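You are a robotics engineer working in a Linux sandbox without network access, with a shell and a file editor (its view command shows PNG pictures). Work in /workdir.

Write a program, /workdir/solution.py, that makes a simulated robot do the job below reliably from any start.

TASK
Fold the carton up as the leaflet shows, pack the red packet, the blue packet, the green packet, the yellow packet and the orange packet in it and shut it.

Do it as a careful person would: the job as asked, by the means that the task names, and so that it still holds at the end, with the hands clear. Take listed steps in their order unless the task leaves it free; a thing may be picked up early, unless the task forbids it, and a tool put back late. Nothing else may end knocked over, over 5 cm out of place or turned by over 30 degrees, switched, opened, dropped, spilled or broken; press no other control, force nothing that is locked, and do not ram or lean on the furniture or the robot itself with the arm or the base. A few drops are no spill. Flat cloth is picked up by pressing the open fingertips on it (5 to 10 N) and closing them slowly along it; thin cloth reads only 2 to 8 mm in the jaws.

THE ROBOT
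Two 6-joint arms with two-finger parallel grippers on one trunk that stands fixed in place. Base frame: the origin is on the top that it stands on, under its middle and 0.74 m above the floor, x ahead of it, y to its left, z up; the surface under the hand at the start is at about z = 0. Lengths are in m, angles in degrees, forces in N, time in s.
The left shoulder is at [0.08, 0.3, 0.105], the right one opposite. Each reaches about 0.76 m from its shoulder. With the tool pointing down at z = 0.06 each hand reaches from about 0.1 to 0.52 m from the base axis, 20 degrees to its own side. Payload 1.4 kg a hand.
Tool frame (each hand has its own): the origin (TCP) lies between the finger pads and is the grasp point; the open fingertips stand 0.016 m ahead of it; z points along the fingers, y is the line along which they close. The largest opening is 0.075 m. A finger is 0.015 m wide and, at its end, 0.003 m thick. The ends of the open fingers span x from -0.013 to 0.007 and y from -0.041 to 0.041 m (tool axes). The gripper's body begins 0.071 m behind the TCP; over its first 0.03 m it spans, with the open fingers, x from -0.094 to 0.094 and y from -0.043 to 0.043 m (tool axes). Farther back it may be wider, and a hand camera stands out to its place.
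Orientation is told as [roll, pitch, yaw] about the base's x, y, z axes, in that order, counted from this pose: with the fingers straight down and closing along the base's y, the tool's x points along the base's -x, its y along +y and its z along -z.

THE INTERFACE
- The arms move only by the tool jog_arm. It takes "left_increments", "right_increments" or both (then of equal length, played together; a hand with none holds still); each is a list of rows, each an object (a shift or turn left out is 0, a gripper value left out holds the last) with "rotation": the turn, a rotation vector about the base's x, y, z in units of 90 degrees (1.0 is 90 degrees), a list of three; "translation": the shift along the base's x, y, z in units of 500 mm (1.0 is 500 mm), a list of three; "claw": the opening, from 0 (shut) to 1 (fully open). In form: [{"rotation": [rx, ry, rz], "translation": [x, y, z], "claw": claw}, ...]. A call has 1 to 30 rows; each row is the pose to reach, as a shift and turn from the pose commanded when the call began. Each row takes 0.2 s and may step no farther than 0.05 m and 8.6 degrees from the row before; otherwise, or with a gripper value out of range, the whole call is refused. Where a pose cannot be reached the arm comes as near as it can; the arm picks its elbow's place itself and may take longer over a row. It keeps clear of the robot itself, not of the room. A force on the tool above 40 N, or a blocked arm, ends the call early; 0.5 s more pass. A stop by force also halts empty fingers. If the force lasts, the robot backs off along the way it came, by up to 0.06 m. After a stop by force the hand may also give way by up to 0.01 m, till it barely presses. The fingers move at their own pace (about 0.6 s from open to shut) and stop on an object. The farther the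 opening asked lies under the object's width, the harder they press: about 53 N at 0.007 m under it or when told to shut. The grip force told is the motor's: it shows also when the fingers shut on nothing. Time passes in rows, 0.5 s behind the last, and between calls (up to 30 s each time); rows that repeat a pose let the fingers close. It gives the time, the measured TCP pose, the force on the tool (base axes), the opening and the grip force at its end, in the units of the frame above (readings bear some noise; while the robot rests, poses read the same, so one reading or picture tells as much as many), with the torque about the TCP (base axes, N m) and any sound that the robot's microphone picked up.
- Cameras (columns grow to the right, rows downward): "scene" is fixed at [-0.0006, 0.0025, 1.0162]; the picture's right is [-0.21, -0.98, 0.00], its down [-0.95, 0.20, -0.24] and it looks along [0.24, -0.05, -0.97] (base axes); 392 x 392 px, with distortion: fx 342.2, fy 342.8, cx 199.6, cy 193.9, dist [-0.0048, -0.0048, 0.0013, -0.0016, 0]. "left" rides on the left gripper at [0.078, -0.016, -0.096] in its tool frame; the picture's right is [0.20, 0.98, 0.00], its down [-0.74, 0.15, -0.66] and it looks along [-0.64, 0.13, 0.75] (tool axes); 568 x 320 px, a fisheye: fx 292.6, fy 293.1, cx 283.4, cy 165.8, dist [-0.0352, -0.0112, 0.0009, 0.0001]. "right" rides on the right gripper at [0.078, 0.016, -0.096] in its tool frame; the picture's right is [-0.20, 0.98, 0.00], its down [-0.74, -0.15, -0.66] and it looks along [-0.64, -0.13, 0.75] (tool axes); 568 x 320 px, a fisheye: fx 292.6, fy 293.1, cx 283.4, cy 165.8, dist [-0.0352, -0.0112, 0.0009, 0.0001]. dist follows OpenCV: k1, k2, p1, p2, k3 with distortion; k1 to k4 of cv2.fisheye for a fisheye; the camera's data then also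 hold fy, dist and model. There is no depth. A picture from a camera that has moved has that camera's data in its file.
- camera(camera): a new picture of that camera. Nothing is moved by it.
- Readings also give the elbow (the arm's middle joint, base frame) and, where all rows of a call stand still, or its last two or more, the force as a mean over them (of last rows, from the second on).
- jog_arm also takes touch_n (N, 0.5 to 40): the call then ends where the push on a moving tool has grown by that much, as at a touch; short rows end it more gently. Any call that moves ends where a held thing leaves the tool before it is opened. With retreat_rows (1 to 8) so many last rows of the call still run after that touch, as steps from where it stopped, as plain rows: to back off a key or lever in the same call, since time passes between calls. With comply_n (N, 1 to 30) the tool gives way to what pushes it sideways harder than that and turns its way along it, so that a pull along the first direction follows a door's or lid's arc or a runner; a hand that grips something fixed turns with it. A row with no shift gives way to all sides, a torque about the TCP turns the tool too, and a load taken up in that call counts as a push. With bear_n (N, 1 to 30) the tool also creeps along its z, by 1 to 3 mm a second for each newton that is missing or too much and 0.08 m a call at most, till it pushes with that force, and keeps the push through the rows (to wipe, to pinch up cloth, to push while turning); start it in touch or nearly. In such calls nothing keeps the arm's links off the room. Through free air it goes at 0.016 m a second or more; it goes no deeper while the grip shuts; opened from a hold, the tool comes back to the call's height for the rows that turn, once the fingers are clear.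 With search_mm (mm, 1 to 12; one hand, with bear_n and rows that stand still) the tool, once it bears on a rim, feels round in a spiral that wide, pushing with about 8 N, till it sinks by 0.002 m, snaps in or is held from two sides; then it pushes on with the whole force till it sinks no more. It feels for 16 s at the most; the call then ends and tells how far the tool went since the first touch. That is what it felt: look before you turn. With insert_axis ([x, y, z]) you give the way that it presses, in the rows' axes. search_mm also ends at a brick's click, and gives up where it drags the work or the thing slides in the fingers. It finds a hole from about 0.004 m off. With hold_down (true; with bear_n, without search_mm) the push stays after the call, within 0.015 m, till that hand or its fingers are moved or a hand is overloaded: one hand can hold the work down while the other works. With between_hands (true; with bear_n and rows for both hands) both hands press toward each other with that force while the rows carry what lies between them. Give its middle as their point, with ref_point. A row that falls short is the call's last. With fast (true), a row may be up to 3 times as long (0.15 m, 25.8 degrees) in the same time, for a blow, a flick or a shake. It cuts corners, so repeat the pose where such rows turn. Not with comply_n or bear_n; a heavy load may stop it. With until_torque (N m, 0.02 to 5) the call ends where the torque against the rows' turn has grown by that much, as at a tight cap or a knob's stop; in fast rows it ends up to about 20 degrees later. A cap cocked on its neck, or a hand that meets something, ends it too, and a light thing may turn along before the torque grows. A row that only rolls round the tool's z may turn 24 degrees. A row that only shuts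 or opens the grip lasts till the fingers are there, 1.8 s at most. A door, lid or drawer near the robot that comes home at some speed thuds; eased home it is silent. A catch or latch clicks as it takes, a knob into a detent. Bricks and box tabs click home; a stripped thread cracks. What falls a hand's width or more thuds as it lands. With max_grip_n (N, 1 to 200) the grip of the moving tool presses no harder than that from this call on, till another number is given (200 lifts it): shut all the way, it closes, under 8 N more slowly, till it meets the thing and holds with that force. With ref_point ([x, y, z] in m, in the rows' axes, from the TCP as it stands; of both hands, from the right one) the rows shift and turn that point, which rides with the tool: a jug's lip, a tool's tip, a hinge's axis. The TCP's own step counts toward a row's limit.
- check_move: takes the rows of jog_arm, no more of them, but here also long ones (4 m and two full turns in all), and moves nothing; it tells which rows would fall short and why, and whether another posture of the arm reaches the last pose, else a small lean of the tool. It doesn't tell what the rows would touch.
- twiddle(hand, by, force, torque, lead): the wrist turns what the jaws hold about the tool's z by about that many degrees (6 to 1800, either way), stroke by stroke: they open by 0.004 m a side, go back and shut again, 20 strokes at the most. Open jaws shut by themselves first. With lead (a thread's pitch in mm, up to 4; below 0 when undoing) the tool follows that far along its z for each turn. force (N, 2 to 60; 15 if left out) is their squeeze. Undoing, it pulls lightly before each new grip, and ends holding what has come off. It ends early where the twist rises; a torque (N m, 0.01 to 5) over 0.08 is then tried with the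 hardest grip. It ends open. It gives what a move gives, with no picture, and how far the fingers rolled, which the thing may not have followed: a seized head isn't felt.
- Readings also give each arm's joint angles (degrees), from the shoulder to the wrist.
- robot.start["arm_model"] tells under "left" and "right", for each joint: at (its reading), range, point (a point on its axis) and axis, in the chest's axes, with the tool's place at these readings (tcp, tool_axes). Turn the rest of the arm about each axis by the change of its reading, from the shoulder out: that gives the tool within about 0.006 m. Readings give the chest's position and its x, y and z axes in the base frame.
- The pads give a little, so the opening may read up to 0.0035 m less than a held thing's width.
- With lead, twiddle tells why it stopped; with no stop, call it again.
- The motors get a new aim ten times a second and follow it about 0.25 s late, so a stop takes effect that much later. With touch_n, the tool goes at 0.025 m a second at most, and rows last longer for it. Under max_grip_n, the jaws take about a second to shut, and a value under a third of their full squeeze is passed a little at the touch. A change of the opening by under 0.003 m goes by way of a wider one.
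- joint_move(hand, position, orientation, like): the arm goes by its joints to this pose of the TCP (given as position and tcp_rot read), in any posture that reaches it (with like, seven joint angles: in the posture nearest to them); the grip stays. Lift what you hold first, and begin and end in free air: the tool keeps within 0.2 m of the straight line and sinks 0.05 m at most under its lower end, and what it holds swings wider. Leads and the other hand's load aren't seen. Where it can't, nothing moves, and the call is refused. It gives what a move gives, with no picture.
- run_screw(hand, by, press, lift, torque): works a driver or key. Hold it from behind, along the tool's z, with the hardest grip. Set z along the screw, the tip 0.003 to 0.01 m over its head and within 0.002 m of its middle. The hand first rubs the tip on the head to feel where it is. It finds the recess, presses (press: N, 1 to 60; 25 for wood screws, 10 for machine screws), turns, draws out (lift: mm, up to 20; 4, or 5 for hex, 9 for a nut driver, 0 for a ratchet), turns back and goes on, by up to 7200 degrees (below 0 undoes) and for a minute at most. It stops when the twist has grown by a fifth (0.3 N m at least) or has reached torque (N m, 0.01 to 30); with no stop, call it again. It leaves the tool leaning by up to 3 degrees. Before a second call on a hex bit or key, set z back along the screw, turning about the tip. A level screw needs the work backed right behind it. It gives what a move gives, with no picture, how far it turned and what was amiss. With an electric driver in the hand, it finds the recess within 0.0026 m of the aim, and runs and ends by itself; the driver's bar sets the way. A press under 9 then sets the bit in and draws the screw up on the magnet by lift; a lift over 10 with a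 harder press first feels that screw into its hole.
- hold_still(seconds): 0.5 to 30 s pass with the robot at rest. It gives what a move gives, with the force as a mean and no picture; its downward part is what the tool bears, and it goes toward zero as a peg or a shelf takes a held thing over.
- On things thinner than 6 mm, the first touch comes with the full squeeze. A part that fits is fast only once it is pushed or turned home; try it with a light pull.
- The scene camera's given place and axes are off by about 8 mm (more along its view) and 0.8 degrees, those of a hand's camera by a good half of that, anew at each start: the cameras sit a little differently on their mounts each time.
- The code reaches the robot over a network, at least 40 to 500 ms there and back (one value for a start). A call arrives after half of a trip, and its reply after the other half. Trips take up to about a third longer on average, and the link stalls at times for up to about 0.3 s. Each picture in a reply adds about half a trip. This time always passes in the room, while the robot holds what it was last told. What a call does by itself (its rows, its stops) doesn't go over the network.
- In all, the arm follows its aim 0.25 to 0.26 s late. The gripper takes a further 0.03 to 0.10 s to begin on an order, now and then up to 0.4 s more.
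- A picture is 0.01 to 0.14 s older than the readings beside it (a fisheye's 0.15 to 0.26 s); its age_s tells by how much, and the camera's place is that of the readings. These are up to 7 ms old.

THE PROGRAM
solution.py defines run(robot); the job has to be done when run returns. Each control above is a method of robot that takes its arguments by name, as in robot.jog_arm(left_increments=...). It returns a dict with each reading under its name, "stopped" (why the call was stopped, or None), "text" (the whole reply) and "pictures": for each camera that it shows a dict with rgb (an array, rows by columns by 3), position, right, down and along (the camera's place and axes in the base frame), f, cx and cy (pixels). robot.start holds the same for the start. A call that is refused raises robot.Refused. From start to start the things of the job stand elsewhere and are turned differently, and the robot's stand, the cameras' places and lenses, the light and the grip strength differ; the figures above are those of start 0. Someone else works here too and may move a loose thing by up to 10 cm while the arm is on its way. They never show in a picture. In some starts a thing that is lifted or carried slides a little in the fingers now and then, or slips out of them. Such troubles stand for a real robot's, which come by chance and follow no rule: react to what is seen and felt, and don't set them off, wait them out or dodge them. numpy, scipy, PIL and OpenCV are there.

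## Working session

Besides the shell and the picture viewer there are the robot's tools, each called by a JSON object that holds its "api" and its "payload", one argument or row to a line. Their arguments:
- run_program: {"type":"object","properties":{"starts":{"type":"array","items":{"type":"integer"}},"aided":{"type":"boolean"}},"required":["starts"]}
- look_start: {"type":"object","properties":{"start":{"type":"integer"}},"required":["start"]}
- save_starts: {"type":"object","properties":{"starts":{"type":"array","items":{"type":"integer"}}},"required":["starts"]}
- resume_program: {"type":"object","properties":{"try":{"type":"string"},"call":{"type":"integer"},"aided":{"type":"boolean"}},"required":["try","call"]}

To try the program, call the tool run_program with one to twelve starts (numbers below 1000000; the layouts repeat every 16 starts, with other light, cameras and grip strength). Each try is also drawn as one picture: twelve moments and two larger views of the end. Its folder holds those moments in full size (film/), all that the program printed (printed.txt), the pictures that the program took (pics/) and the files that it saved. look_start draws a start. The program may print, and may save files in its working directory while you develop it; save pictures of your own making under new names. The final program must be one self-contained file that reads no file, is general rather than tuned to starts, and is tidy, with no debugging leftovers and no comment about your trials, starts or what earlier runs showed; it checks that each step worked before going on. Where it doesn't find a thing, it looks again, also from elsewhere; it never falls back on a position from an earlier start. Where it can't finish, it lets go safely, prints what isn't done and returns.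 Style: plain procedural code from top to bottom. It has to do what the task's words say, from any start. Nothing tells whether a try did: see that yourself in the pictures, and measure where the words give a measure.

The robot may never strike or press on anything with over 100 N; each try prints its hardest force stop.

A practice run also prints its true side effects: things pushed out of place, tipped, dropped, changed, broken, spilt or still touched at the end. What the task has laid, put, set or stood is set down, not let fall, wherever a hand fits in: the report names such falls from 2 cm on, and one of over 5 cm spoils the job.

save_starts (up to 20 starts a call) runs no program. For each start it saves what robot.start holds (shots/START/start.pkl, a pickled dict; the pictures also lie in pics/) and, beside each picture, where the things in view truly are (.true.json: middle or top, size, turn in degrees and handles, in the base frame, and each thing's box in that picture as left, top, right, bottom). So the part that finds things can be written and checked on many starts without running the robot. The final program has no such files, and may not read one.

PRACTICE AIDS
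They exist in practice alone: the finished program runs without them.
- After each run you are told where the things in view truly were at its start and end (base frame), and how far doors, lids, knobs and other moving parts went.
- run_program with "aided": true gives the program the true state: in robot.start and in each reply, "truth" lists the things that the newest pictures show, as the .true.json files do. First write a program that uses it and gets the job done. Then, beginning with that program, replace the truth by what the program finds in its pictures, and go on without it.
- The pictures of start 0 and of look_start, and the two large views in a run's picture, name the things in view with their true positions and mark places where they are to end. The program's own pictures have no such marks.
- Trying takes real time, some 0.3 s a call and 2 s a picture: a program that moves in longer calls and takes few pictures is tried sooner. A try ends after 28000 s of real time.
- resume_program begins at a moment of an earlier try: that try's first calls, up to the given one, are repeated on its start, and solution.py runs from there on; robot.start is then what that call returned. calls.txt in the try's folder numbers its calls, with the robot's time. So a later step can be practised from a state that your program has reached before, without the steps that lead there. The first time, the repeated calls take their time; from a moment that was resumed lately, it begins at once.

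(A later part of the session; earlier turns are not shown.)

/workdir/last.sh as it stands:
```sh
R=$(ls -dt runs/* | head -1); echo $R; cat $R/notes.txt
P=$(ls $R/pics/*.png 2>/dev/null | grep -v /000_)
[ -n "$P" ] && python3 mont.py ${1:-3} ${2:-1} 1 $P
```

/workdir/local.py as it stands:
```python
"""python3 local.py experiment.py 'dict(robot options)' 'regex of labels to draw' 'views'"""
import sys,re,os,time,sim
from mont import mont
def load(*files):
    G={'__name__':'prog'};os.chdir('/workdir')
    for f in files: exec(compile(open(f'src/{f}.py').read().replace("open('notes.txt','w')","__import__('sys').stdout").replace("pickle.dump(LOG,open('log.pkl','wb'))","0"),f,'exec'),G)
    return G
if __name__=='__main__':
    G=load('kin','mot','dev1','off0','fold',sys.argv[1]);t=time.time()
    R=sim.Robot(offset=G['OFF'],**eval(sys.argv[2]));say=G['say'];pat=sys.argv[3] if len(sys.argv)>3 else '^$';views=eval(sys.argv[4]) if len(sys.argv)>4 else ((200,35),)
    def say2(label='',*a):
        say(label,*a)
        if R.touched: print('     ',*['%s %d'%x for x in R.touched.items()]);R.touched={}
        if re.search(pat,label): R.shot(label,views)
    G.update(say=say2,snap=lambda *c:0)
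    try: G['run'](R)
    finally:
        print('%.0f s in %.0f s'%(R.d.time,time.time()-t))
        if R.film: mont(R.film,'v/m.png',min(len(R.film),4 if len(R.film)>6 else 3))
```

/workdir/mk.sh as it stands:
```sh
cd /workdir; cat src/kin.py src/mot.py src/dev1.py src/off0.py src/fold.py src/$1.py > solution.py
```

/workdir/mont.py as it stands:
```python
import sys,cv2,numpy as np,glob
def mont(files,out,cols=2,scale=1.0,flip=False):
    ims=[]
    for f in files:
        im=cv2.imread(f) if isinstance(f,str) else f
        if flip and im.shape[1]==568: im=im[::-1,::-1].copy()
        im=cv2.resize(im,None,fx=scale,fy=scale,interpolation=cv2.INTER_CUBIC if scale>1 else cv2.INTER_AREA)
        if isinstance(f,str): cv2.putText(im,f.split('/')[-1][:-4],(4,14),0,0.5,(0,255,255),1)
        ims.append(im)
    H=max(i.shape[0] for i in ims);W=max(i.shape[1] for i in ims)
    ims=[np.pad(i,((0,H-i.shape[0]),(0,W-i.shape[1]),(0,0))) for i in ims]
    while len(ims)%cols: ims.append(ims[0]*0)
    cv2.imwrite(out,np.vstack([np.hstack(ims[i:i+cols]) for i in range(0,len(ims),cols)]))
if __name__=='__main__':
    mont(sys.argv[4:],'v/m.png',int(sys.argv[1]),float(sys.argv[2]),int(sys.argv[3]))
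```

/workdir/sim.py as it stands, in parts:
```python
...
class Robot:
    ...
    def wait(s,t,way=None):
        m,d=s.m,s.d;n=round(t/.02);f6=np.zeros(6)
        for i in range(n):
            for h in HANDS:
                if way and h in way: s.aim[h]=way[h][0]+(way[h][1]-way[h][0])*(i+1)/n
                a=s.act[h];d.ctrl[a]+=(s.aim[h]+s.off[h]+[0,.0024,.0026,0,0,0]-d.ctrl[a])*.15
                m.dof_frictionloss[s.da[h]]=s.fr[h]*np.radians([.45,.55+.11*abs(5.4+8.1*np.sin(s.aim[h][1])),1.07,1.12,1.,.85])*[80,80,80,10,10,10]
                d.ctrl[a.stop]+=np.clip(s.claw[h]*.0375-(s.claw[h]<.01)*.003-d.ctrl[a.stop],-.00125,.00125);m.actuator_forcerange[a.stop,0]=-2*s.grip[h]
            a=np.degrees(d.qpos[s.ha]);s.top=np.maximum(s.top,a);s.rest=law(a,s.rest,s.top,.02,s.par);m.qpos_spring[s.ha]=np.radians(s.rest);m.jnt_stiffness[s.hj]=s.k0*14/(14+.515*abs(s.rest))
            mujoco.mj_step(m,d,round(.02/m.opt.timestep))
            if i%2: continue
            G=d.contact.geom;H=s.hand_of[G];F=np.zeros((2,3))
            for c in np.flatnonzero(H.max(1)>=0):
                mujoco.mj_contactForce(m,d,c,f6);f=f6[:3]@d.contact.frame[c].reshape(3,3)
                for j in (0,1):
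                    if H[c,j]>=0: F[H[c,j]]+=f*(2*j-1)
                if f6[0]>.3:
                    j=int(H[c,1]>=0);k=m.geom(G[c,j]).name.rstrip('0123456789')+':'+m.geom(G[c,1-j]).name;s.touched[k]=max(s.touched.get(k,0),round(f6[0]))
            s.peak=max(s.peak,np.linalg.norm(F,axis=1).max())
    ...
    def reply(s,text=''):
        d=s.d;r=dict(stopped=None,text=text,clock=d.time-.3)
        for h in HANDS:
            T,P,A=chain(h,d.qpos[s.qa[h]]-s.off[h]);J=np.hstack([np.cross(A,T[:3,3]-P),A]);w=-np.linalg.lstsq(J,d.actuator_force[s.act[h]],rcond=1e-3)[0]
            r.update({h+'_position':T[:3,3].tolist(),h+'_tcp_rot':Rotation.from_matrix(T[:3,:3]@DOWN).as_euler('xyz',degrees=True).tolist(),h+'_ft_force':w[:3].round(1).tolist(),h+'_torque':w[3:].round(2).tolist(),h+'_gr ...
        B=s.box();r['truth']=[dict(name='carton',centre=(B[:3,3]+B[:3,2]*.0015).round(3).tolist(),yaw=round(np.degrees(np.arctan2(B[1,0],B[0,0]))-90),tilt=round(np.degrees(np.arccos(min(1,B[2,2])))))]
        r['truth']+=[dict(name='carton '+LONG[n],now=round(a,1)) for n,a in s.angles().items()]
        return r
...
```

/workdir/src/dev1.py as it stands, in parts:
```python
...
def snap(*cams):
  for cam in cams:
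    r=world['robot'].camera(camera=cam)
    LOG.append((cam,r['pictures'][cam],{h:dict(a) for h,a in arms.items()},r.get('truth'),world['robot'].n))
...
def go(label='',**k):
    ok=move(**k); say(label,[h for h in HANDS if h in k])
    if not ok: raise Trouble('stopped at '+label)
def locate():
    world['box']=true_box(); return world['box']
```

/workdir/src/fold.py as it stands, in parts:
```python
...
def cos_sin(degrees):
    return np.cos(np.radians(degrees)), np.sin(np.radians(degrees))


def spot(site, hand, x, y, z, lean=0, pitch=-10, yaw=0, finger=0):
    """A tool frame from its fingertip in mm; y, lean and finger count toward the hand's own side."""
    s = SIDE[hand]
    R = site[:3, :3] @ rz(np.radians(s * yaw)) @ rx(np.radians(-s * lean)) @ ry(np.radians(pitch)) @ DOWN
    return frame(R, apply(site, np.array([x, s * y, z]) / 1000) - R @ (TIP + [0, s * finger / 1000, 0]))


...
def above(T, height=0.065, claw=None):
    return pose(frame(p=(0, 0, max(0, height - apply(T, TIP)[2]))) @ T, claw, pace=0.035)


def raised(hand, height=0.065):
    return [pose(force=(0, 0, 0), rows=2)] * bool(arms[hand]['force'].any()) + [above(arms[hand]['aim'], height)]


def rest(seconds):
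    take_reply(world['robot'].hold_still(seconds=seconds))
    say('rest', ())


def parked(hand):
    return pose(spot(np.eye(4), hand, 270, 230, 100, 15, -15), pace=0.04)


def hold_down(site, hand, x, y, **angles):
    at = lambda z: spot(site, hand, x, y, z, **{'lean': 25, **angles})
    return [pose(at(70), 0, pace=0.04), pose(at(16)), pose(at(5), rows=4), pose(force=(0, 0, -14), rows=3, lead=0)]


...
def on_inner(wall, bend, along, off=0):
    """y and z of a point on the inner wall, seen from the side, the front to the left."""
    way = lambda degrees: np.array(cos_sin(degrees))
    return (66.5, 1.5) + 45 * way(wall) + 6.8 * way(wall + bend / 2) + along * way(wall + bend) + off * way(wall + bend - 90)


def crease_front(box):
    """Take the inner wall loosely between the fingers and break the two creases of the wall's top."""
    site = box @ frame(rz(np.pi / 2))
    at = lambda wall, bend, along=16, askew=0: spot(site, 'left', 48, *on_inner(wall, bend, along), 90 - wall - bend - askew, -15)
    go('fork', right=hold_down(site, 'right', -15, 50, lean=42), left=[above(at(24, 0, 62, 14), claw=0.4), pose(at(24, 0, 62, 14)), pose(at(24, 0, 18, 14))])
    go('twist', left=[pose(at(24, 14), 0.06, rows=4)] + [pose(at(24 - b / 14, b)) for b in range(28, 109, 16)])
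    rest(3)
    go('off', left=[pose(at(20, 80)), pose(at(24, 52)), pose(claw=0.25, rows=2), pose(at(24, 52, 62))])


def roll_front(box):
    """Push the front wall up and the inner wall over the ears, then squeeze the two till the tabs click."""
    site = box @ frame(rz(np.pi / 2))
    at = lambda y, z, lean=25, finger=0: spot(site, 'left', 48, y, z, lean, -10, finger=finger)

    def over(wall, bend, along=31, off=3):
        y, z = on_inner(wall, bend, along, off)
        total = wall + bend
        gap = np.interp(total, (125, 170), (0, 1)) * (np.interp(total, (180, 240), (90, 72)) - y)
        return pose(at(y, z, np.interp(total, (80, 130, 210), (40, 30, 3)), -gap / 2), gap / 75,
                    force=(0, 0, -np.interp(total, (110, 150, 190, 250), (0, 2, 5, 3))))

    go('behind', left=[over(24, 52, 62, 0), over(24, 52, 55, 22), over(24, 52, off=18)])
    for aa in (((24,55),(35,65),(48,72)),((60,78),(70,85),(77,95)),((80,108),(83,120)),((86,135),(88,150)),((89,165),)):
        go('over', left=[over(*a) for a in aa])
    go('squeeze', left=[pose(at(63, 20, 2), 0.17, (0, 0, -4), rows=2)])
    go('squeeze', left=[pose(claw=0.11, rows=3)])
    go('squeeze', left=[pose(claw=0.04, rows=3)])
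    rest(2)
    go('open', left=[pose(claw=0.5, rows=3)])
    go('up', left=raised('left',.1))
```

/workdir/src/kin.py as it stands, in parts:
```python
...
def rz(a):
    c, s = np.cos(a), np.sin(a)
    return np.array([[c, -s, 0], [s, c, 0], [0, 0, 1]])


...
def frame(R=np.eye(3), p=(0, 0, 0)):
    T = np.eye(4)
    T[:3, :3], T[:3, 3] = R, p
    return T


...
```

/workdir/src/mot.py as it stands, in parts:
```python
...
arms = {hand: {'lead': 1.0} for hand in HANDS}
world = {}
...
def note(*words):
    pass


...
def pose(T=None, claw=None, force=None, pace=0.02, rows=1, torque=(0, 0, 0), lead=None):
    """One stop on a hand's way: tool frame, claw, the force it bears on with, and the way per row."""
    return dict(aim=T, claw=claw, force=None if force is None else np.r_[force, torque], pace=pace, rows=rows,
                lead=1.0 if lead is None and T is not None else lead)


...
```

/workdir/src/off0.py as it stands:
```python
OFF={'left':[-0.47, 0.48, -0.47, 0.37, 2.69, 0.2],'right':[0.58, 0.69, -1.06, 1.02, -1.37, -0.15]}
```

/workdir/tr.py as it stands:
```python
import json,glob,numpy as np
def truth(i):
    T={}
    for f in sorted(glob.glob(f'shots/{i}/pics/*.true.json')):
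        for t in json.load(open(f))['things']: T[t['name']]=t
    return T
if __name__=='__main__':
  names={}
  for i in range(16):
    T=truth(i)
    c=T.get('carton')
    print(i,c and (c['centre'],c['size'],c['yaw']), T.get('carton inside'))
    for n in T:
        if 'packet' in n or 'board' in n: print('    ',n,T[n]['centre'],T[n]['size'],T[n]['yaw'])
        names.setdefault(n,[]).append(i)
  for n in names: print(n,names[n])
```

{"api": "resume_program", "payload": {
  "try": "034_start0",
  "call": 141,
  "aided": true
}}

```text
start 0: the program ran to its end; ended at 376 s after 11 calls; force stops 0; side effects: spares box front is still touched; spares box inner is still touched; picture: runs/035_start0/film.png
truly, at the start (base frame, m): carton middle [0.17, -0.045, 0.002], turned -119.0 degrees; red packet middle [0.272, 0.208, 0.019], turned 167.0 degrees; carton inside top [0.172, -0.046, 0.003], turned -119.0 degrees; blue packet middle [0.343, 0.248, 0.018], turned 167.0 degrees; green packet middle [0.297, 0.315, 0.019], turned 167.0 degrees; yellow packet middle [0.265, -0.42, 0.018], turned 93.0 degrees; orange packet middle [0.343, -0.375, 0.018], turned 93.0 degrees; left order board middle [0.314, 0.255, 0.005], turned 77.0 degrees; carton lid flap middle [0.391, -0.169, 0.002], turned to 0.0 degrees (shut 90.0, open 0.0); right order board middle [0.304, -0.398, 0.005], turned 3.0 degrees; carton right lid wing middle [0.271, -0.226, 0.002], turned to 0.0 degrees (shut 90.0, open 0.0); carton lid middle [0.322, -0.13, 0.002], turned to -0.0 degrees (shut 90.0, open 0.0); carton right back ear middle [0.19, -0.192, 0.002], turned to 0.0 degrees (shut 90.0, open 0.0); carton back wall middle [0.248, -0.089, 0.002], turned to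 -0.0 degrees (shut 90.0, open 0.0); carton left lid wing middle [0.377, -0.036, 0.002], turned to 0.0 degrees (shut 90.0, open 0.0); orange t-shirt middle [0.411, 0.579, 0.035], its own corners (two of the hem, then the upper outer ends) [[0.383, 0.545, 0.006], [0.394, 0.603, 0.005], [0.379, 0.665, 0.005], [0.448, 0.531, 0.005]], the middle of its top edge [0.427, 0.635, 0.026], 20% lying open
truly, at the end (base frame, m): carton middle [0.235, 0.003, 0.073], turned -179.0 degrees; red packet middle [0.272, 0.208, 0.019], turned 167.0 degrees; carton inside top [0.235, 0.001, 0.074], turned -179.0 degrees; blue packet middle [0.343, 0.248, 0.018], turned 167.0 degrees; green packet middle [0.297, 0.315, 0.019], turned 167.0 degrees; yellow packet middle [0.265, -0.42, 0.018], turned 93.0 degrees; orange packet middle [0.343, -0.375, 0.018], turned 93.0 degrees; carton back wall middle [0.238, -0.086, 0.061], turned to -0.7 degrees (shut 90.0, open 0.0); carton inner wall middle [0.228, 0.048, 0.113], turned to 97.0 degrees (shut 90.0, open 0.0); carton front wall middle [0.23, 0.068, 0.103], turned to 85.5 degrees (shut 90.0, open 0.0); carton wall top middle [0.226, 0.064, 0.128], turned to 41.0 degrees (shut 90.0, open 0.0); carton right back ear middle [0.162, -0.065, 0.076], turned to 87.6 degrees (shut 90.0, open 0.0); carton left side middle [0.328, 0.001, 0.11], turned to 87.4 degrees (shut 90.0, open 0.0); carton left back ear middle [0.305, -0.063, 0.099], turned to 87.7 degrees (shut 90.0, open 0.0); carton lid middle [0.241, -0.169, 0.05], turned to 0.1 degrees (shut 90.0, open 0.0); carton right side middle [0.136, -0.001, 0.079], turned to 87.4 degrees (shut 90.0, open 0.0)
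truly, parts that move: carton lid flap turns from 90 (shut) to 0 (open) degrees: 0 at the start, 0 to 0 on the way, 0 at the end; carton right lid wing turns from 90 (shut) to 0 (open) degrees: 0 at the start, 0 to 0 on the way, 0 at the end; carton lid turns from 90 (shut) to 0 (open) degrees: -0 at the start, -0.2 to 0.1 on the way, 0.1 at the end; carton right back ear turns from 90 (shut) to 0 (open) degrees: 0 at the start, 0 to 87.8 on the way, 87.6 at the end; carton back wall turns from 90 (shut) to 0 (open) degrees: -0 at the start, -0.7 to 0.2 on the way, -0.7 at the end; carton left lid wing turns from 90 (shut) to 0 (open) degrees: 0 at the start, 0 to 0.1 on the way, 0.1 at the end; carton left side turns from 90 (shut) to 0 (open) degrees: 84.2 at the start, 83.7 to 87.9 on the way, 87.4 at the end; carton left back ear turns from 90 (shut) to 0 (open) degrees: 88 at the start, 87.7 to 88 on the way, 87.7 at the end
```

```bash
cd /workdir && sh last.sh 2
```

```text
runs/035_start0
3 a box=231,-11,2,-90,0 F=91 I=121 LB=88 LF=90 LS=88 RB=88 RF=90 RS=88 T=56 | l -62,46,28 e0,-2,1 f-4,-3,6 w9 | r 50,-14,72 e-4,2,7 f0,0,-1 w0
4 a T=57 | l -62,46,28 e0,-2,1 f-4,-2,6 w9
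5 down14 I=120 T=59 | l -62,46,27 e0,-2,5 f-1,-1,21 w9
15.0
6 down20 I=119 T=60 | l -64,44,21 e-2,-4,-1 f-1,-1,23 w9
16.3
7 down26 F=90 | l -64,43,12 e-2,-5,-10 f0,0,25 w9
17.0
8 rest T=61
9 open box=232,-2,2,-89,0 F=86 I=99 LF=89 RF=89 T=43 | l -51,47,13 e1,-1,-9 f-2,1,0 w37
10 up box=236,2,73,-89,11 B=-1 I=97 LS=87 RS=87 T=41 | l -47,44,101 e1,0,1 f-1,1,0 w38
```

```bash
cd /workdir && cat > src/e13.py <<'E'
def main():
    box=locate();site=box@frame(rz(np.pi/2));arms['left']['claw']=.04
    at = lambda y, z, lean=0: spot(site, 'left', 48, y, z, lean, -10)
    go('a',left=pose(at(63,27),.04,(0,0,-6),rows=2),right=raised('right'),options={'max_grip_n':14})
    top=lambda z:spot(site,'right',-55,-61,z,50,-22)
    go('top',right=[pose(top(75)),pose(top(60)),pose(top(52),rows=3)])
    for f in (8,16,24):
        go('down%d'%f,right=pose(force=(0,0,-f),rows=3,lead=0))
    snap('left','right')
    for w in (12,16,22): go('open',left=pose(claw=w/75,rows=4))
    go('open', left=[pose(at(63,22),rows=2),pose(claw=0.5, rows=3)],options={'max_grip_n':200})
    go('up', right=raised('right',.08));snap('left','right')
E
sh mk.sh e13
```

```text
(no output)
```

{"api": "resume_program", "payload": {
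  "try": "034_start0",
  "call": 141,
  "aided": true
}}

```text
start 0: the program ran to its end; ended at 372 s after 8 calls; force stops 0; side effects: spares box is still touched; spares box front is still touched; spares box inner is still touched; picture: runs/036_start0/film.png
truly, at the start (base frame, m): carton middle [0.17, -0.045, 0.002], turned -119.0 degrees; red packet middle [0.272, 0.208, 0.019], turned 167.0 degrees; carton inside top [0.172, -0.046, 0.003], turned -119.0 degrees; blue packet middle [0.343, 0.248, 0.018], turned 167.0 degrees; green packet middle [0.297, 0.315, 0.019], turned 167.0 degrees; yellow packet middle [0.265, -0.42, 0.018], turned 93.0 degrees; orange packet middle [0.343, -0.375, 0.018], turned 93.0 degrees; left order board middle [0.314, 0.255, 0.005], turned 77.0 degrees; carton lid flap middle [0.391, -0.169, 0.002], turned to 0.0 degrees (shut 90.0, open 0.0); right order board middle [0.304, -0.398, 0.005], turned 3.0 degrees; carton right lid wing middle [0.271, -0.226, 0.002], turned to 0.0 degrees (shut 90.0, open 0.0); carton lid middle [0.322, -0.13, 0.002], turned to -0.0 degrees (shut 90.0, open 0.0); carton right back ear middle [0.19, -0.192, 0.002], turned to 0.0 degrees (shut 90.0, open 0.0); carton back wall middle [0.248, -0.089, 0.002], turned to -0.0 degrees (shut 90.0, open 0.0); carton left lid wing middle [0.377, -0.036, 0.002], turned to 0.0 degrees (shut 90.0, open 0.0); orange t-shirt middle [0.411, 0.579, 0.035], its own corners (two of the hem, then the upper outer ends) [[0.383, 0.545, 0.006], [0.394, 0.603, 0.005], [0.379, 0.665, 0.005], [0.448, 0.531, 0.005]], the middle of its top edge [0.427, 0.635, 0.026], 20% lying open
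truly, at the end (base frame, m): carton middle [0.231, -0.012, 0.002], turned -180.0 degrees; red packet middle [0.272, 0.208, 0.019], turned 167.0 degrees; carton inside top [0.231, -0.013, 0.003], turned -180.0 degrees; blue packet middle [0.343, 0.248, 0.018], turned 167.0 degrees; green packet middle [0.297, 0.315, 0.019], turned 167.0 degrees; yellow packet middle [0.265, -0.42, 0.018], turned 93.0 degrees; orange packet middle [0.343, -0.375, 0.018], turned 93.0 degrees; carton right side middle [0.134, -0.012, 0.024], turned to 87.8 degrees (shut 90.0, open 0.0); carton wall top middle [0.231, 0.051, 0.048], turned to 57.4 degrees (shut 90.0, open 0.0); carton inner wall middle [0.231, 0.048, 0.028], turned to 120.6 degrees (shut 90.0, open 0.0); carton front wall middle [0.231, 0.055, 0.024], turned to 90.6 degrees (shut 90.0, open 0.0); carton right back ear middle [0.16, -0.078, 0.025], turned to 83.4 degrees (shut 90.0, open 0.0); carton left side middle [0.329, -0.011, 0.024], turned to 87.8 degrees (shut 90.0, open 0.0); carton back wall middle [0.232, -0.101, 0.002], turned to 0.0 degrees (shut 90.0, open 0.0); carton left back ear middle [0.304, -0.075, 0.025], turned to 87.9 degrees (shut 90.0, open 0.0); carton right lid wing middle [0.124, -0.188, 0.002], turned to 0.1 degrees (shut 90.0, open 0.0)
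truly, parts that move: carton lid flap turns from 90 (shut) to 0 (open) degrees: 0 at the start, 0 to 0 on the way, 0 at the end; carton right lid wing turns from 90 (shut) to 0 (open) degrees: 0 at the start, 0 to 0.1 on the way, 0.1 at the end; carton lid turns from 90 (shut) to 0 (open) degrees: -0 at the start, -0.2 to -0 on the way, -0.2 at the end; carton right back ear turns from 90 (shut) to 0 (open) degrees: 0 at the start, 0 to 87.7 on the way, 83.4 at the end; carton back wall turns from 90 (shut) to 0 (open) degrees: -0 at the start, -0 to 0.1 on the way, 0 at the end; carton left lid wing turns from 90 (shut) to 0 (open) degrees: 0 at the start, 0 to 0 on the way, 0 at the end; carton wall top turns from 90 (shut) to 0 (open) degrees: 53.7 at the start, 53.7 to 57.4 on the way, 57.4 at the end; carton inner wall turns from 90 (shut) to 0 (open) degrees: 123.2 at the start, 120.6 to 123.2 on the way, 120.6 at the end
```

```bash
cd /workdir && sh last.sh 2
```

```text
runs/036_start0
3 a box=231,-11,2,-90,0 F=91 I=121 LB=88 LS=88 RB=88 RF=90 RS=88 T=56 | l -62,46,28 e0,-2,1 f-4,-3,6 w9 | r 50,-14,72 e-4,2,7 f0,0,-1 w0
4 top T=57 | r -61,-55,52 e-1,0,0 f0,0,2 w0
5 down8 RB=86 | r -29,-68,11 e31,-13,-41 f-1,0,2 w0
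6 down16 RB=84 | r -26,-70,8 e34,-15,-44 f-4,0,12 w0
   ! 7 jog_arm stops so far: 1
   ! 7 jog_arm stopped in row 4 (right hand): the arm was blocked; the commanded pose is now the measured one
   ! 8 joint_move stops so far: 1
8 down24 box=231,-12,2,-90,0 RB=83 | r -29,-69,10 e0,0,0 f1,-1,1 w0
TROUBLE stopped at down24
```

View /workdir/v/m.png

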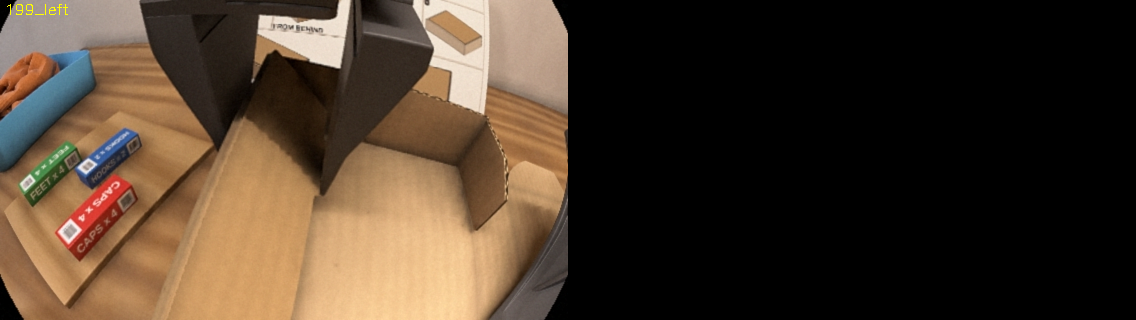

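```bash
cd /workdir && sed -i 's|s.k0\*14/(14+.515\*abs(s.rest))|s.k0/(1+abs(s.rest)/17)|; s|dt/1.0|dt/.7|' sim.py && sed -i 's/^R=\$(ls/rm -f v\/m.png; R=$(ls/' last.sh && python3 - <<'E'
s=open('src/fold.py').read()
a=s.index('def crease_front');b=s.index('def roll_front')
s=s[:a]+'''def crease_front(box):
    """Take the inner wall between the fingers and bend it round one fingertip at the front wall's upper crease."""
    site = box @ frame(rz(np.pi / 2))

    def at(wall, lean, gap, out=0, lift=0):
        c, s = cos_sin(lean)
        y, z = on_inner(wall, 0, -14, -2 - lift) + out * np.array((s, c))
        return pose(spot(site, 'left', 48, y, z, lean, -15, finger=-gap / 2), gap / 75)

    entry = lambda along: pose(spot(site, 'left', 48, *on_inner(24, 0, along, -4), 52, -15), 0.45)
    go('fork', right=hold_down(site, 'right', -15, 50, lean=42), left=[above(entry(62)['aim'], claw=0.45), entry(62), entry(10), at(28, 48, 26, lift=4)])
    go('twist', left=[at(32, 42, 10), at(32, 25, 10), at(28, 5, 12), at(20, -15, 13), at(12, -28, 13)])
    rest(3)
    go('off', left=[at(20, -10, 13), at(24, 5, 26), at(24, 5, 26, 62)])


'''+s[b:]
a=s.index("    go('behind'");b=s.index("        go('over', left=[over(*a)")
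s=s[:a]+'''    go('behind', left=[over(22, 62, 62, 0), over(22, 62, 55, 22), over(22, 62, off=18)])
    for aa in (((24,68),(35,76),(48,80)),((60,84),(70,88),(79,95)),((82,108),(85,120)),((87,135),(88,150)),((89,165),)):
'''+s[b:]
s=s.replace("6.8 * way(wall + bend / 2)","6.8 * way(wall + min(bend, 90))")
open('src/fold.py','w').write(s)
E
python3 local.py e12 "dict(box=(.231,-.014,-90),fold=dict(LS=84,RS=82,RF=88,RB=88,LF=88,LB=88,F=24))" ; sh mk.sh e12
```

```text
3  box=231,-14,1,-90,0 F=22 LB=88 LF=88 LS=85 RB=88 RF=88 RS=83 | l -164,29,100 e0,0,0 f0,11,6 w30 | r 279,167,107 e0,0,0 f0,0,0 w75
4 fork F=24 | l -106,47,14 e0,-1,-1 f-6,-8,5 w26 | r 51,-14,5 e1,1,0 f1,-1,17 w0
      r_tip:base 12
5 twist F=29 I=17 T=70 | l -102,49,24 e7,1,9 f-13,-7,4 w14
      r_tip:base 18 l_fin:I 4 l_tip:F 20 l_tip:T 2 l_tip:I 5
6 rest F=21 I=14 T=80
      l_tip:T 1 l_tip:I 3 l_fin:I 14 l_tip:F 12 r_tip:base 17
7 off F=23 I=3 T=44 | l -119,48,80 e0,0,0 f2,-2,-7 w26
      l_fin:I 4 l_tip:F 5 r_tip:base 18
8 behind | l -131,48,54 e-1,0,0 f-5,0,8 w0
      r_tip:base 14
9 over F=48 I=10 T=70 | l -82,48,63 e-6,0,-4 f-9,-8,-3 w1
      r_tip:base 14 l_tip:I 1
10 over F=81 I=14 LF=93 LS=88 RF=99 RS=88 T=86 | l -68,48,43 e-5,0,-3 f-11,-8,0 w52
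      l_tip:I 4 r_tip:base 18
11 over F=87 I=19 LF=97 LS=91 RF=104 RS=92 T=89 | l -62,48,41 e-4,0,7 f-13,-8,5 w48
      l_tip:I 8 r_tip:base 19
12 over F=88 I=32 LF=92 LS=88 T=81 | l -54,48,40 e4,0,18 f-3,0,20 w31
      l_tip:I 12 r_tip:base 18 l_tip:F 23
13 over F=91 I=58 LF=95 RF=103 T=67 | l -55,48,39 e5,0,22 f9,5,21 w25
      l_tip:F 30 l_tip:I 21 r_tip:base 19
14 squeeze F=89 I=76 LF=90 LS=90 RF=90 RS=90 T=92 | l -62,48,32 e1,0,12 f-6,-6,7 w13
      l_tip:F 29 l_tip:I 19 r_tip:base 19
15 squeeze I=85 T=94 | l -63,48,30 e0,0,10 f-5,-5,7 w10
      l_tip:F 14 l_tip:I 13 r_tip:base 17
16 squeeze | l -64,48,30 e-1,0,10 f-3,-4,7 w9
      l_tip:F 57 l_tip:I 53 r_tip:base 17
17 rest
      l_tip:F 44 l_tip:I 51 r_tip:base 15
18 open F=86 I=66 LF=89 LS=89 RF=89 RS=89 T=76 | l -61,49,28 e2,1,8 f-1,-3,7 w38
      l_tip:F 29 l_tip:I 35 r_tip:base 18
19 up F=49 I=48 LF=88 LS=85 RF=88 RS=83 T=54 | l -63,48,101 e0,0,1 f0,-2,-7 w38
      l_tip:I 2 r_tip:base 15
37 s in 8 s
```

{"api": "resume_program", "payload": {
  "try": "030_start0",
  "call": 124,
  "aided": true
}}

```text
start 0: the program ran to its end; ended at 345 s after 10 calls; force stops 0; side effects: spares box is still touched; picture: runs/037_start0/film.png
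truly, at the start (base frame, m): carton middle [0.17, -0.045, 0.002], turned -119.0 degrees; red packet middle [0.272, 0.208, 0.019], turned 167.0 degrees; carton inside top [0.172, -0.046, 0.003], turned -119.0 degrees; blue packet middle [0.343, 0.248, 0.018], turned 167.0 degrees; green packet middle [0.297, 0.315, 0.019], turned 167.0 degrees; yellow packet middle [0.265, -0.42, 0.018], turned 93.0 degrees; orange packet middle [0.343, -0.375, 0.018], turned 93.0 degrees; left order board middle [0.314, 0.255, 0.005], turned 77.0 degrees; carton lid flap middle [0.391, -0.169, 0.002], turned to 0.0 degrees (shut 90.0, open 0.0); right order board middle [0.304, -0.398, 0.005], turned 3.0 degrees; carton right lid wing middle [0.271, -0.226, 0.002], turned to 0.0 degrees (shut 90.0, open 0.0); carton lid middle [0.322, -0.13, 0.002], turned to -0.0 degrees (shut 90.0, open 0.0); carton right back ear middle [0.19, -0.192, 0.002], turned to 0.0 degrees (shut 90.0, open 0.0); carton back wall middle [0.248, -0.089, 0.002], turned to -0.0 degrees (shut 90.0, open 0.0); carton left lid wing middle [0.377, -0.036, 0.002], turned to 0.0 degrees (shut 90.0, open 0.0); orange t-shirt middle [0.411, 0.579, 0.035], its own corners (two of the hem, then the upper outer ends) [[0.383, 0.545, 0.006], [0.394, 0.603, 0.005], [0.379, 0.665, 0.005], [0.448, 0.531, 0.005]], the middle of its top edge [0.427, 0.635, 0.026], 20% lying open
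truly, at the end (base frame, m): carton middle [0.231, -0.012, 0.002], turned -180.0 degrees; red packet middle [0.272, 0.208, 0.019], turned 167.0 degrees; carton inside top [0.231, -0.014, 0.003], turned -180.0 degrees; green packet middle [0.297, 0.315, 0.019], turned 167.0 degrees; yellow packet middle [0.265, -0.42, 0.018], turned 93.0 degrees; orange packet middle [0.343, -0.375, 0.018], turned 93.0 degrees; carton back wall middle [0.232, -0.101, 0.002], turned to 0.1 degrees (shut 90.0, open 0.0); carton right back ear middle [0.157, -0.077, 0.027], turned to 87.7 degrees (shut 90.0, open 0.0); carton left front ear middle [0.301, 0.053, 0.027], turned to 88.0 degrees (shut 90.0, open 0.0); carton inner wall middle [0.231, 0.114, 0.038], turned to -1.3 degrees (shut 90.0, open 0.0); carton wall top middle [0.231, 0.1, 0.017], turned to 40.2 degrees (shut 90.0, open 0.0); carton front wall middle [0.231, 0.076, 0.008], turned to 16.4 degrees (shut 90.0, open 0.0); carton left back ear middle [0.305, -0.076, 0.027], turned to 88.0 degrees (shut 90.0, open 0.0); carton right side middle [0.132, -0.012, 0.024], turned to 82.0 degrees (shut 90.0, open 0.0); carton lid middle [0.232, -0.185, 0.002], turned to -0.1 degrees (shut 90.0, open 0.0); carton left side middle [0.33, -0.011, 0.024], turned to 83.6 degrees (shut 90.0, open 0.0)
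truly, parts that move: carton lid flap turns from 90 (shut) to 0 (open) degrees: 0 at the start, 0 to 0 on the way, 0 at the end; carton right lid wing turns from 90 (shut) to 0 (open) degrees: 0 at the start, 0 to 0 on the way, 0 at the end; carton lid turns from 90 (shut) to 0 (open) degrees: -0 at the start, -0.2 to -0 on the way, -0.1 at the end; carton right back ear turns from 90 (shut) to 0 (open) degrees: 0 at the start, 0 to 87.8 on the way, 87.7 at the end; carton back wall turns from 90 (shut) to 0 (open) degrees: -0 at the start, -0 to 0.2 on the way, 0.1 at the end; carton left lid wing turns from 90 (shut) to 0 (open) degrees: 0 at the start, 0 to 0.1 on the way, 0.1 at the end; carton left side turns from 90 (shut) to 0 (open) degrees: 84.2 at the start, 83.6 to 84.5 on the way, 83.6 at the end; carton left back ear turns from 90 (shut) to 0 (open) degrees: 88 at the start, 88 to 88 on the way, 88 at the end
```

```bash
cd /workdir && sh last.sh 2
```

```text
runs/037_start0
3  box=231,-14,2,-90,0 F=24 I=1 LB=88 LF=87 LS=84 RF=88 T=1 | l -166,28,99 e-2,-1,-1 f1,3,1 w30 | r 285,101,131 e-1,0,0 f0,-1,-1 w0
4 fork box=231,-12,2,-90,0 RB=88 RS=82 | l -104,44,14 e0,-4,-1 f-2,-4,1 w25 | r 54,-16,5 e2,-1,0 f0,1,13 w0
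5 twist box=231,-12,1,-90,0 F=80 I=6 LF=104 T=21 | l -78,51,30 e29,3,16 f3,-2,10 w13
6 rest T=22
7 off box=231,-12,2,-90,0 F=46 I=2 LF=88 T=10 | l -115,45,80 e1,-3,1 f1,0,-2 w26
8 behind box=231,-12,1,-90,0 F=18 I=12 T=25 | l -141,46,56 e-10,-2,2 f-11,-3,10 w2
   ! 9 jog_arm stopped in row 5 (left hand): the held thing left the tool; the commanded pose is now the measured one
10 over box=231,-12,2,-90,0 F=16 I=-1 T=40 | l -80,45,62 e0,0,0 f0,0,0 w0
TROUBLE stopped at over
```

```bash
cd /workdir && python3 - <<'E'
s=open('src/fold.py').read()
s=s.replace("[at(32, 42, 10), at(32, 25, 10), at(28, 5, 12), at(20, -15, 13), at(12, -28, 13)]","[at(30, 30, 24), at(22, 5, 24), at(14, -15, 24), at(8, -28, 22)]")
s=s.replace("[at(20, -10, 13), at(24, 5, 26), at(24, 5, 26, 62)]","[at(16, -5, 24), at(22, 10, 30), at(22, 10, 30, 62)]").replace("on_inner(wall, 0, -14,","on_inner(wall, 0, -12,")
s=s.replace("over(22, 62, 62, 0), over(22, 62, 55, 22), over(22, 62, off=18)","over(20, 50, 66, 0), over(20, 50, 60, 24), over(20, 50, off=20)")
s=s.replace("(((24,68),(35,76),(48,80)),((60,84),(70,88),(79,95)),((82,108),(85,120))","(((22,55),(35,62),(50,64)),((64,66),(76,70),(84,80)),((86,95),(87,108),(87,120))")
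open('src/fold.py','w').write(s)
s=open('src/mot.py').read()
s=s.replace("""re.search(r'out of reach.*?row (\\d+)', reply['text'])""","""re.search(r'out of reach.*?row (\\d+)', reply['text']) or re.search(r'row (\\d+).*left the tool', reply['text'])""")
open('src/mot.py','w').write(s)
E
python3 local.py e12 "dict(box=(.231,-.014,-90),fold=dict(LS=84,RS=82,RF=88,RB=88,LF=88,LB=88,F=24))" | grep -v '^      '; sh mk.sh e12
```

```text
3  box=231,-14,1,-90,0 F=22 LB=88 LF=88 LS=85 RB=88 RF=88 RS=83 | l -164,29,100 e0,0,0 f0,11,6 w30 | r 279,167,107 e0,0,0 f0,0,0 w75
4 fork F=24 | l -108,47,15 e0,-1,-1 f-6,-10,4 w26 | r 51,-14,5 e1,1,0 f1,-1,17 w0
5 twist F=17 I=34 T=53 | l -112,50,21 e3,2,7 f-14,-7,2 w22
6 rest F=15 I=28 T=59
7 off F=23 I=12 T=30 | l -128,48,77 e0,0,0 f3,-1,-7 w30
8 behind | l -141,48,46 e0,0,0 f-5,0,8 w0
9 over F=50 I=19 T=44 | l -88,48,68 e-5,0,-4 f-8,-9,-4 w0
10 over F=84 I=27 LF=89 RF=93 T=60 | l -62,48,50 e-4,0,-2 f-10,-8,-1 w47
11 over F=91 I=42 LF=94 LS=88 RF=94 RS=88 T=80 | l -60,48,34 e-2,0,0 f-11,-7,2 w49
12 over F=90 I=46 LF=92 LS=90 RF=92 RS=90 T=94 | l -53,48,23 e4,0,1 f-1,1,11 w30
13 over F=89 I=60 LF=90 RF=90 T=96 | l -57,49,18 e4,1,1 f9,4,7 w23
14 squeeze I=79 T=95 | l -62,49,17 e1,1,-3 f-9,-10,-3 w13
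15 squeeze I=85 T=94 | l -63,49,17 e0,1,-3 f-8,-8,-2 w10
16 squeeze I=86 | l -64,49,17 e-1,1,-3 f-6,-7,-2 w9
17 rest
18 open F=88 I=73 T=82 | l -63,49,17 e0,1,-3 f-4,-6,-1 w38
19 up F=49 I=48 LF=88 LS=85 RF=88 RS=83 T=54 | l -63,48,101 e0,0,1 f0,-2,-7 w38
38 s in 8 s
```

{"api": "resume_program", "payload": {
  "try": "030_start0",
  "call": 124,
  "aided": true
}}

```text
start 0: the program ran to its end; ended at 367 s after 22 calls; force stops 0; side effects: none; picture: runs/038_start0/film.png
truly, at the start (base frame, m): carton middle [0.17, -0.045, 0.002], turned -119.0 degrees; red packet middle [0.272, 0.208, 0.019], turned 167.0 degrees; carton inside top [0.172, -0.046, 0.003], turned -119.0 degrees; blue packet middle [0.343, 0.248, 0.018], turned 167.0 degrees; green packet middle [0.297, 0.315, 0.019], turned 167.0 degrees; yellow packet middle [0.265, -0.42, 0.018], turned 93.0 degrees; orange packet middle [0.343, -0.375, 0.018], turned 93.0 degrees; left order board middle [0.314, 0.255, 0.005], turned 77.0 degrees; carton lid flap middle [0.391, -0.169, 0.002], turned to 0.0 degrees (shut 90.0, open 0.0); right order board middle [0.304, -0.398, 0.005], turned 3.0 degrees; carton right lid wing middle [0.271, -0.226, 0.002], turned to 0.0 degrees (shut 90.0, open 0.0); carton lid middle [0.322, -0.13, 0.002], turned to -0.0 degrees (shut 90.0, open 0.0); carton right back ear middle [0.19, -0.192, 0.002], turned to 0.0 degrees (shut 90.0, open 0.0); carton back wall middle [0.248, -0.089, 0.002], turned to -0.0 degrees (shut 90.0, open 0.0); carton left lid wing middle [0.377, -0.036, 0.002], turned to 0.0 degrees (shut 90.0, open 0.0); orange t-shirt middle [0.411, 0.579, 0.035], its own corners (two of the hem, then the upper outer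 ends) [[0.383, 0.545, 0.006], [0.394, 0.603, 0.005], [0.379, 0.665, 0.005], [0.448, 0.531, 0.005]], the middle of its top edge [0.427, 0.635, 0.026], 20% lying open
truly, at the end (base frame, m): carton middle [0.231, -0.005, 0.002], turned -179.0 degrees; red packet middle [0.272, 0.208, 0.019], turned 167.0 degrees; carton inside top [0.231, -0.007, 0.003], turned -179.0 degrees; blue packet middle [0.343, 0.248, 0.018], turned 167.0 degrees; green packet middle [0.297, 0.315, 0.019], turned 167.0 degrees; yellow packet middle [0.266, -0.432, 0.018], turned 93.0 degrees; orange packet middle [0.343, -0.388, 0.018], turned 93.0 degrees; carton back wall middle [0.233, -0.094, 0.002], turned to -0.2 degrees (shut 90.0, open 0.0); carton right back ear middle [0.159, -0.071, 0.026], turned to 87.5 degrees (shut 90.0, open 0.0); carton inner wall middle [0.229, 0.071, 0.057], turned to 36.1 degrees (shut 90.0, open 0.0); carton left back ear middle [0.306, -0.068, 0.027], turned to 87.5 degrees (shut 90.0, open 0.0); carton left front ear middle [0.3, 0.061, 0.027], turned to 88.0 degrees (shut 90.0, open 0.0); carton wall top middle [0.229, 0.089, 0.04], turned to 55.3 degrees (shut 90.0, open 0.0); carton lid middle [0.235, -0.178, 0.002], turned to 0.2 degrees (shut 90.0, open 0.0); carton right side middle [0.133, -0.007, 0.024], turned to 85.1 degrees (shut 90.0, open 0.0); carton front wall middle [0.229, 0.076, 0.019], turned to 50.8 degrees (shut 90.0, open 0.0)
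truly, parts that move: carton lid flap turns from 90 (shut) to 0 (open) degrees: 0 at the start, 0 to 0 on the way, 0 at the end; carton right lid wing turns from 90 (shut) to 0 (open) degrees: 0 at the start, 0 to 0 on the way, 0 at the end; carton lid turns from 90 (shut) to 0 (open) degrees: -0 at the start, -0 to 0.2 on the way, 0.2 at the end; carton right back ear turns from 90 (shut) to 0 (open) degrees: 0 at the start, 0 to 87.8 on the way, 87.5 at the end; carton back wall turns from 90 (shut) to 0 (open) degrees: -0 at the start, -0.2 to 1.2 on the way, -0.2 at the end; carton left lid wing turns from 90 (shut) to 0 (open) degrees: 0 at the start, 0 to 0.1 on the way, 0.1 at the end; carton left side turns from 90 (shut) to 0 (open) degrees: 84.2 at the start, 83.6 to 90.6 on the way, 84.1 at the end; carton left back ear turns from 90 (shut) to 0 (open) degrees: 88 at the start, 87.5 to 88 on the way, 87.5 at the end
```

```bash
cd /workdir && sh last.sh 2
```

```text
runs/038_start0
3  box=231,-14,2,-90,0 F=24 I=1 LB=88 LF=87 LS=84 RF=88 T=1 | l -166,28,99 e-2,-1,-1 f1,3,1 w30 | r 285,101,131 e-1,0,0 f0,-1,-1 w0
4 fork box=231,-13,2,-90,0 RB=88 RS=82 | l -107,47,15 e0,-1,-1 f-2,-3,0 w26 | r 54,-16,5 e3,-1,0 f1,1,13 w0
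   ! 5 jog_arm stopped in row 13 (left hand): the held thing left the tool; the commanded pose is now the measured one
6 twist box=231,-12,2,-90,0 F=37 I=8 T=50 | l -101,52,26 e12,4,12 f-1,0,2 w22
7 rest
8 off box=231,-11,2,-90,0 F=26 I=1 T=26 | l -125,47,78 e0,-1,1 f1,-1,-3 w30
9 behind | l -140,48,44 e1,0,-1 f-1,-1,2 w0
10 over box=232,-12,3,270,1 B=1 F=56 I=3 T=37 | l -90,47,67 e-6,0,-5 f-5,-3,-1 w0
11 over box=232,-21,2,269,0 B=0 F=91 I=8 LF=100 T=52 | l -69,45,54 e0,-1,1 f-4,-1,4 w47
12 over box=233,-28,2,269,0 I=27 RF=99 RS=84 T=60 | l -67,44,49 e8,-1,15 f-5,-3,12 w48
13 over I=29 LF=93 LS=91 RF=93 RS=91 T=98 | l -54,50,29 e22,5,7 f1,0,8 w31
14 over box=233,-27,2,269,0 F=90 I=51 LF=92 RF=92 | l -58,51,23 e19,7,6 f5,1,7 w23
15 squeeze box=233,-26,2,269,1 B=1 F=89 I=60 LF=90 RF=90 | l -61,50,24 e18,6,4 f-1,-4,0 w18
16 squeeze box=233,-25,2,269,1 I=62 T=97 | l -61,50,24 e17,5,4 f-1,-2,0 w17
17 squeeze box=233,-25,3,269,1 I=64 LS=90 RS=90 T=96 | l -61,50,25 e17,6,5 f-1,-2,0 w17
18 rest I=66 T=94
19 open box=232,-8,2,-89,0 B=0 F=86 I=51 LF=89 T=84 | l -53,50,24 e7,2,4 f-2,-1,0 w38
20 up box=231,-5,2,-89,0 F=51 I=36 LF=88 LS=84 RS=85 T=55 | l -55,51,101 e1,2,1 f-1,0,-1 w38
```

```bash
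cd /workdir && sed -i "s/top=lambda z:spot(site,'right',-55,-61,z,50,-22)/top=lambda z:spot(site,'right',-50,-73,z,62,-22)/; s/(8,16,24)/(5,10,15,20)/" src/e13.py; sh mk.sh e13
```

```text
(no output)
```

{"api": "resume_program", "payload": {
  "try": "034_start0",
  "call": 141,
  "aided": true
}}

```text
start 0: the program ran to its end; ended at 383 s after 17 calls; force stops 0; side effects: spares box front is still touched; spares box inner is still touched; picture: runs/039_start0/film.png
truly, at the start (base frame, m): carton middle [0.17, -0.045, 0.002], turned -119.0 degrees; red packet middle [0.272, 0.208, 0.019], turned 167.0 degrees; carton inside top [0.172, -0.046, 0.003], turned -119.0 degrees; blue packet middle [0.343, 0.248, 0.018], turned 167.0 degrees; green packet middle [0.297, 0.315, 0.019], turned 167.0 degrees; yellow packet middle [0.265, -0.42, 0.018], turned 93.0 degrees; orange packet middle [0.343, -0.375, 0.018], turned 93.0 degrees; left order board middle [0.314, 0.255, 0.005], turned 77.0 degrees; carton lid flap middle [0.391, -0.169, 0.002], turned to 0.0 degrees (shut 90.0, open 0.0); right order board middle [0.304, -0.398, 0.005], turned 3.0 degrees; carton right lid wing middle [0.271, -0.226, 0.002], turned to 0.0 degrees (shut 90.0, open 0.0); carton lid middle [0.322, -0.13, 0.002], turned to -0.0 degrees (shut 90.0, open 0.0); carton right back ear middle [0.19, -0.192, 0.002], turned to 0.0 degrees (shut 90.0, open 0.0); carton back wall middle [0.248, -0.089, 0.002], turned to -0.0 degrees (shut 90.0, open 0.0); carton left lid wing middle [0.377, -0.036, 0.002], turned to 0.0 degrees (shut 90.0, open 0.0); orange t-shirt middle [0.411, 0.579, 0.035], its own corners (two of the hem, then the upper outer ends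) [[0.383, 0.545, 0.006], [0.394, 0.603, 0.005], [0.379, 0.665, 0.005], [0.448, 0.531, 0.005]], the middle of its top edge [0.427, 0.635, 0.026], 20% lying open
truly, at the end (base frame, m): carton middle [0.231, -0.012, 0.002], turned -180.0 degrees; red packet middle [0.272, 0.208, 0.019], turned 167.0 degrees; carton inside top [0.231, -0.013, 0.003], turned -180.0 degrees; blue packet middle [0.343, 0.248, 0.018], turned 167.0 degrees; green packet middle [0.297, 0.315, 0.019], turned 167.0 degrees; yellow packet middle [0.265, -0.42, 0.018], turned 93.0 degrees; orange packet middle [0.343, -0.375, 0.018], turned 93.0 degrees; carton wall top middle [0.231, 0.052, 0.048], turned to 59.7 degrees (shut 90.0, open 0.0); carton inner wall middle [0.231, 0.049, 0.028], turned to 119.6 degrees (shut 90.0, open 0.0); carton front wall middle [0.231, 0.055, 0.024], turned to 90.6 degrees (shut 90.0, open 0.0); carton right side middle [0.134, -0.012, 0.024], turned to 87.9 degrees (shut 90.0, open 0.0); carton left side middle [0.329, -0.011, 0.024], turned to 87.9 degrees (shut 90.0, open 0.0); carton right back ear middle [0.16, -0.076, 0.025], turned to 87.7 degrees (shut 90.0, open 0.0); carton left back ear middle [0.304, -0.075, 0.025], turned to 87.9 degrees (shut 90.0, open 0.0); carton back wall middle [0.232, -0.101, 0.002], turned to -0.0 degrees (shut 90.0, open 0.0); left order board middle [0.314, 0.255, 0.005], turned 77.0 degrees
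truly, parts that move: carton lid flap turns from 90 (shut) to 0 (open) degrees: 0 at the start, 0 to 0 on the way, 0 at the end; carton right lid wing turns from 90 (shut) to 0 (open) degrees: 0 at the start, 0 to 0 on the way, 0 at the end; carton lid turns from 90 (shut) to 0 (open) degrees: -0 at the start, -0.2 to -0 on the way, -0.2 at the end; carton right back ear turns from 90 (shut) to 0 (open) degrees: 0 at the start, 0 to 87.7 on the way, 87.7 at the end; carton back wall turns from 90 (shut) to 0 (open) degrees: -0 at the start, -0.1 to 0.1 on the way, -0 at the end; carton left lid wing turns from 90 (shut) to 0 (open) degrees: 0 at the start, 0 to 0 on the way, 0 at the end; carton wall top turns from 90 (shut) to 0 (open) degrees: 53.7 at the start, 53.7 to 59.7 on the way, 59.7 at the end; carton inner wall turns from 90 (shut) to 0 (open) degrees: 123.2 at the start, 119.6 to 123.2 on the way, 119.6 at the end
```

```bash
cd /workdir && sh last.sh 2
```

```text
runs/039_start0
3 a box=231,-11,2,-90,0 F=91 I=121 LB=88 LS=88 RB=88 RF=90 RS=88 T=56 | l -62,46,28 e0,-2,1 f-3,-3,6 w9 | r 50,-14,72 e-4,2,7 f1,0,-1 w0
4 top T=57 | r -75,-51,56 e-3,-1,4 f0,0,3 w0
5 down5 I=120 T=58 | r -74,-49,54 e-2,1,2 f-2,1,5 w0
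   ! 6 jog_arm right hand out of reach, approached as far as the arm can: row 3 (row 3: the arm would meet the robot's body; short by 0.005 m and 1.0 degrees)
   ! 8 jog_arm right hand out of reach, approached as far as the arm can: row 3 (row 3: the arm would meet the robot's body; short by 0.005 m and 1.0 degrees)
9 down10 T=59 | r -75,-50,56 e-3,0,4 f0,0,1 w0
   ! 10 jog_arm right hand out of reach, approached as far as the arm can: row 3 (row 3: the arm would meet the robot's body; short by 0.021 m and 4.0 degrees)
   ! 12 jog_arm right hand out of reach, approached as far as the arm can: row 3 (row 3: the arm would meet the robot's body; short by 0.034 m and 7.0 degrees)
   ! 14 jog_arm right hand out of reach, approached as far as the arm can: row 3 (row 3: the arm would meet the robot's body; short by 0.016 m and 3.0 degrees)
   ! 16 jog_arm right hand out of reach, approached as far as the arm can: row 3 (row 3: the arm would meet the robot's body; short by 0.023 m and 4.0 degrees)
17 down15 box=231,-12,2,-90,0 T=60 | r -76,-51,56 e0,0,0 f1,0,1 w0
TROUBLE stopped at down15
```

```bash
cd /workdir && cat > src/e13.py <<'E'
def main():
    box=locate();site=box@frame(rz(np.pi/2))
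    at = lambda y, z, lean=0: spot(site, 'left', 48, y, z, lean, -10)
    go('a',left=pose(at(60,22),.3,rows=2),right=raised('right')+[parked('right')])
    go('lean',left=pose(at(60,20,-16),.3,(0,0,-3),rows=3))
    go('grip',left=pose(claw=.17,rows=3))
    for a,w in ((-8,12),(0,8),(2,4)):
        go('rock',left=pose(at(61,22,a),w/75,(0,0,-3),rows=3));note(world['reply']['left_gripper_force'])
    rest(1)
    for w in (9,12,16,22): go('open',left=pose(claw=w/75,rows=2))
    go('open', left=[pose(at(63,22),rows=2),pose(claw=0.5, rows=3)])
    go('up', left=raised('left',.08)+[pose(spot(site,'left',48,20,70,-20))]);snap('left')
E
sh mk.sh e13
```

```text
(no output)
```

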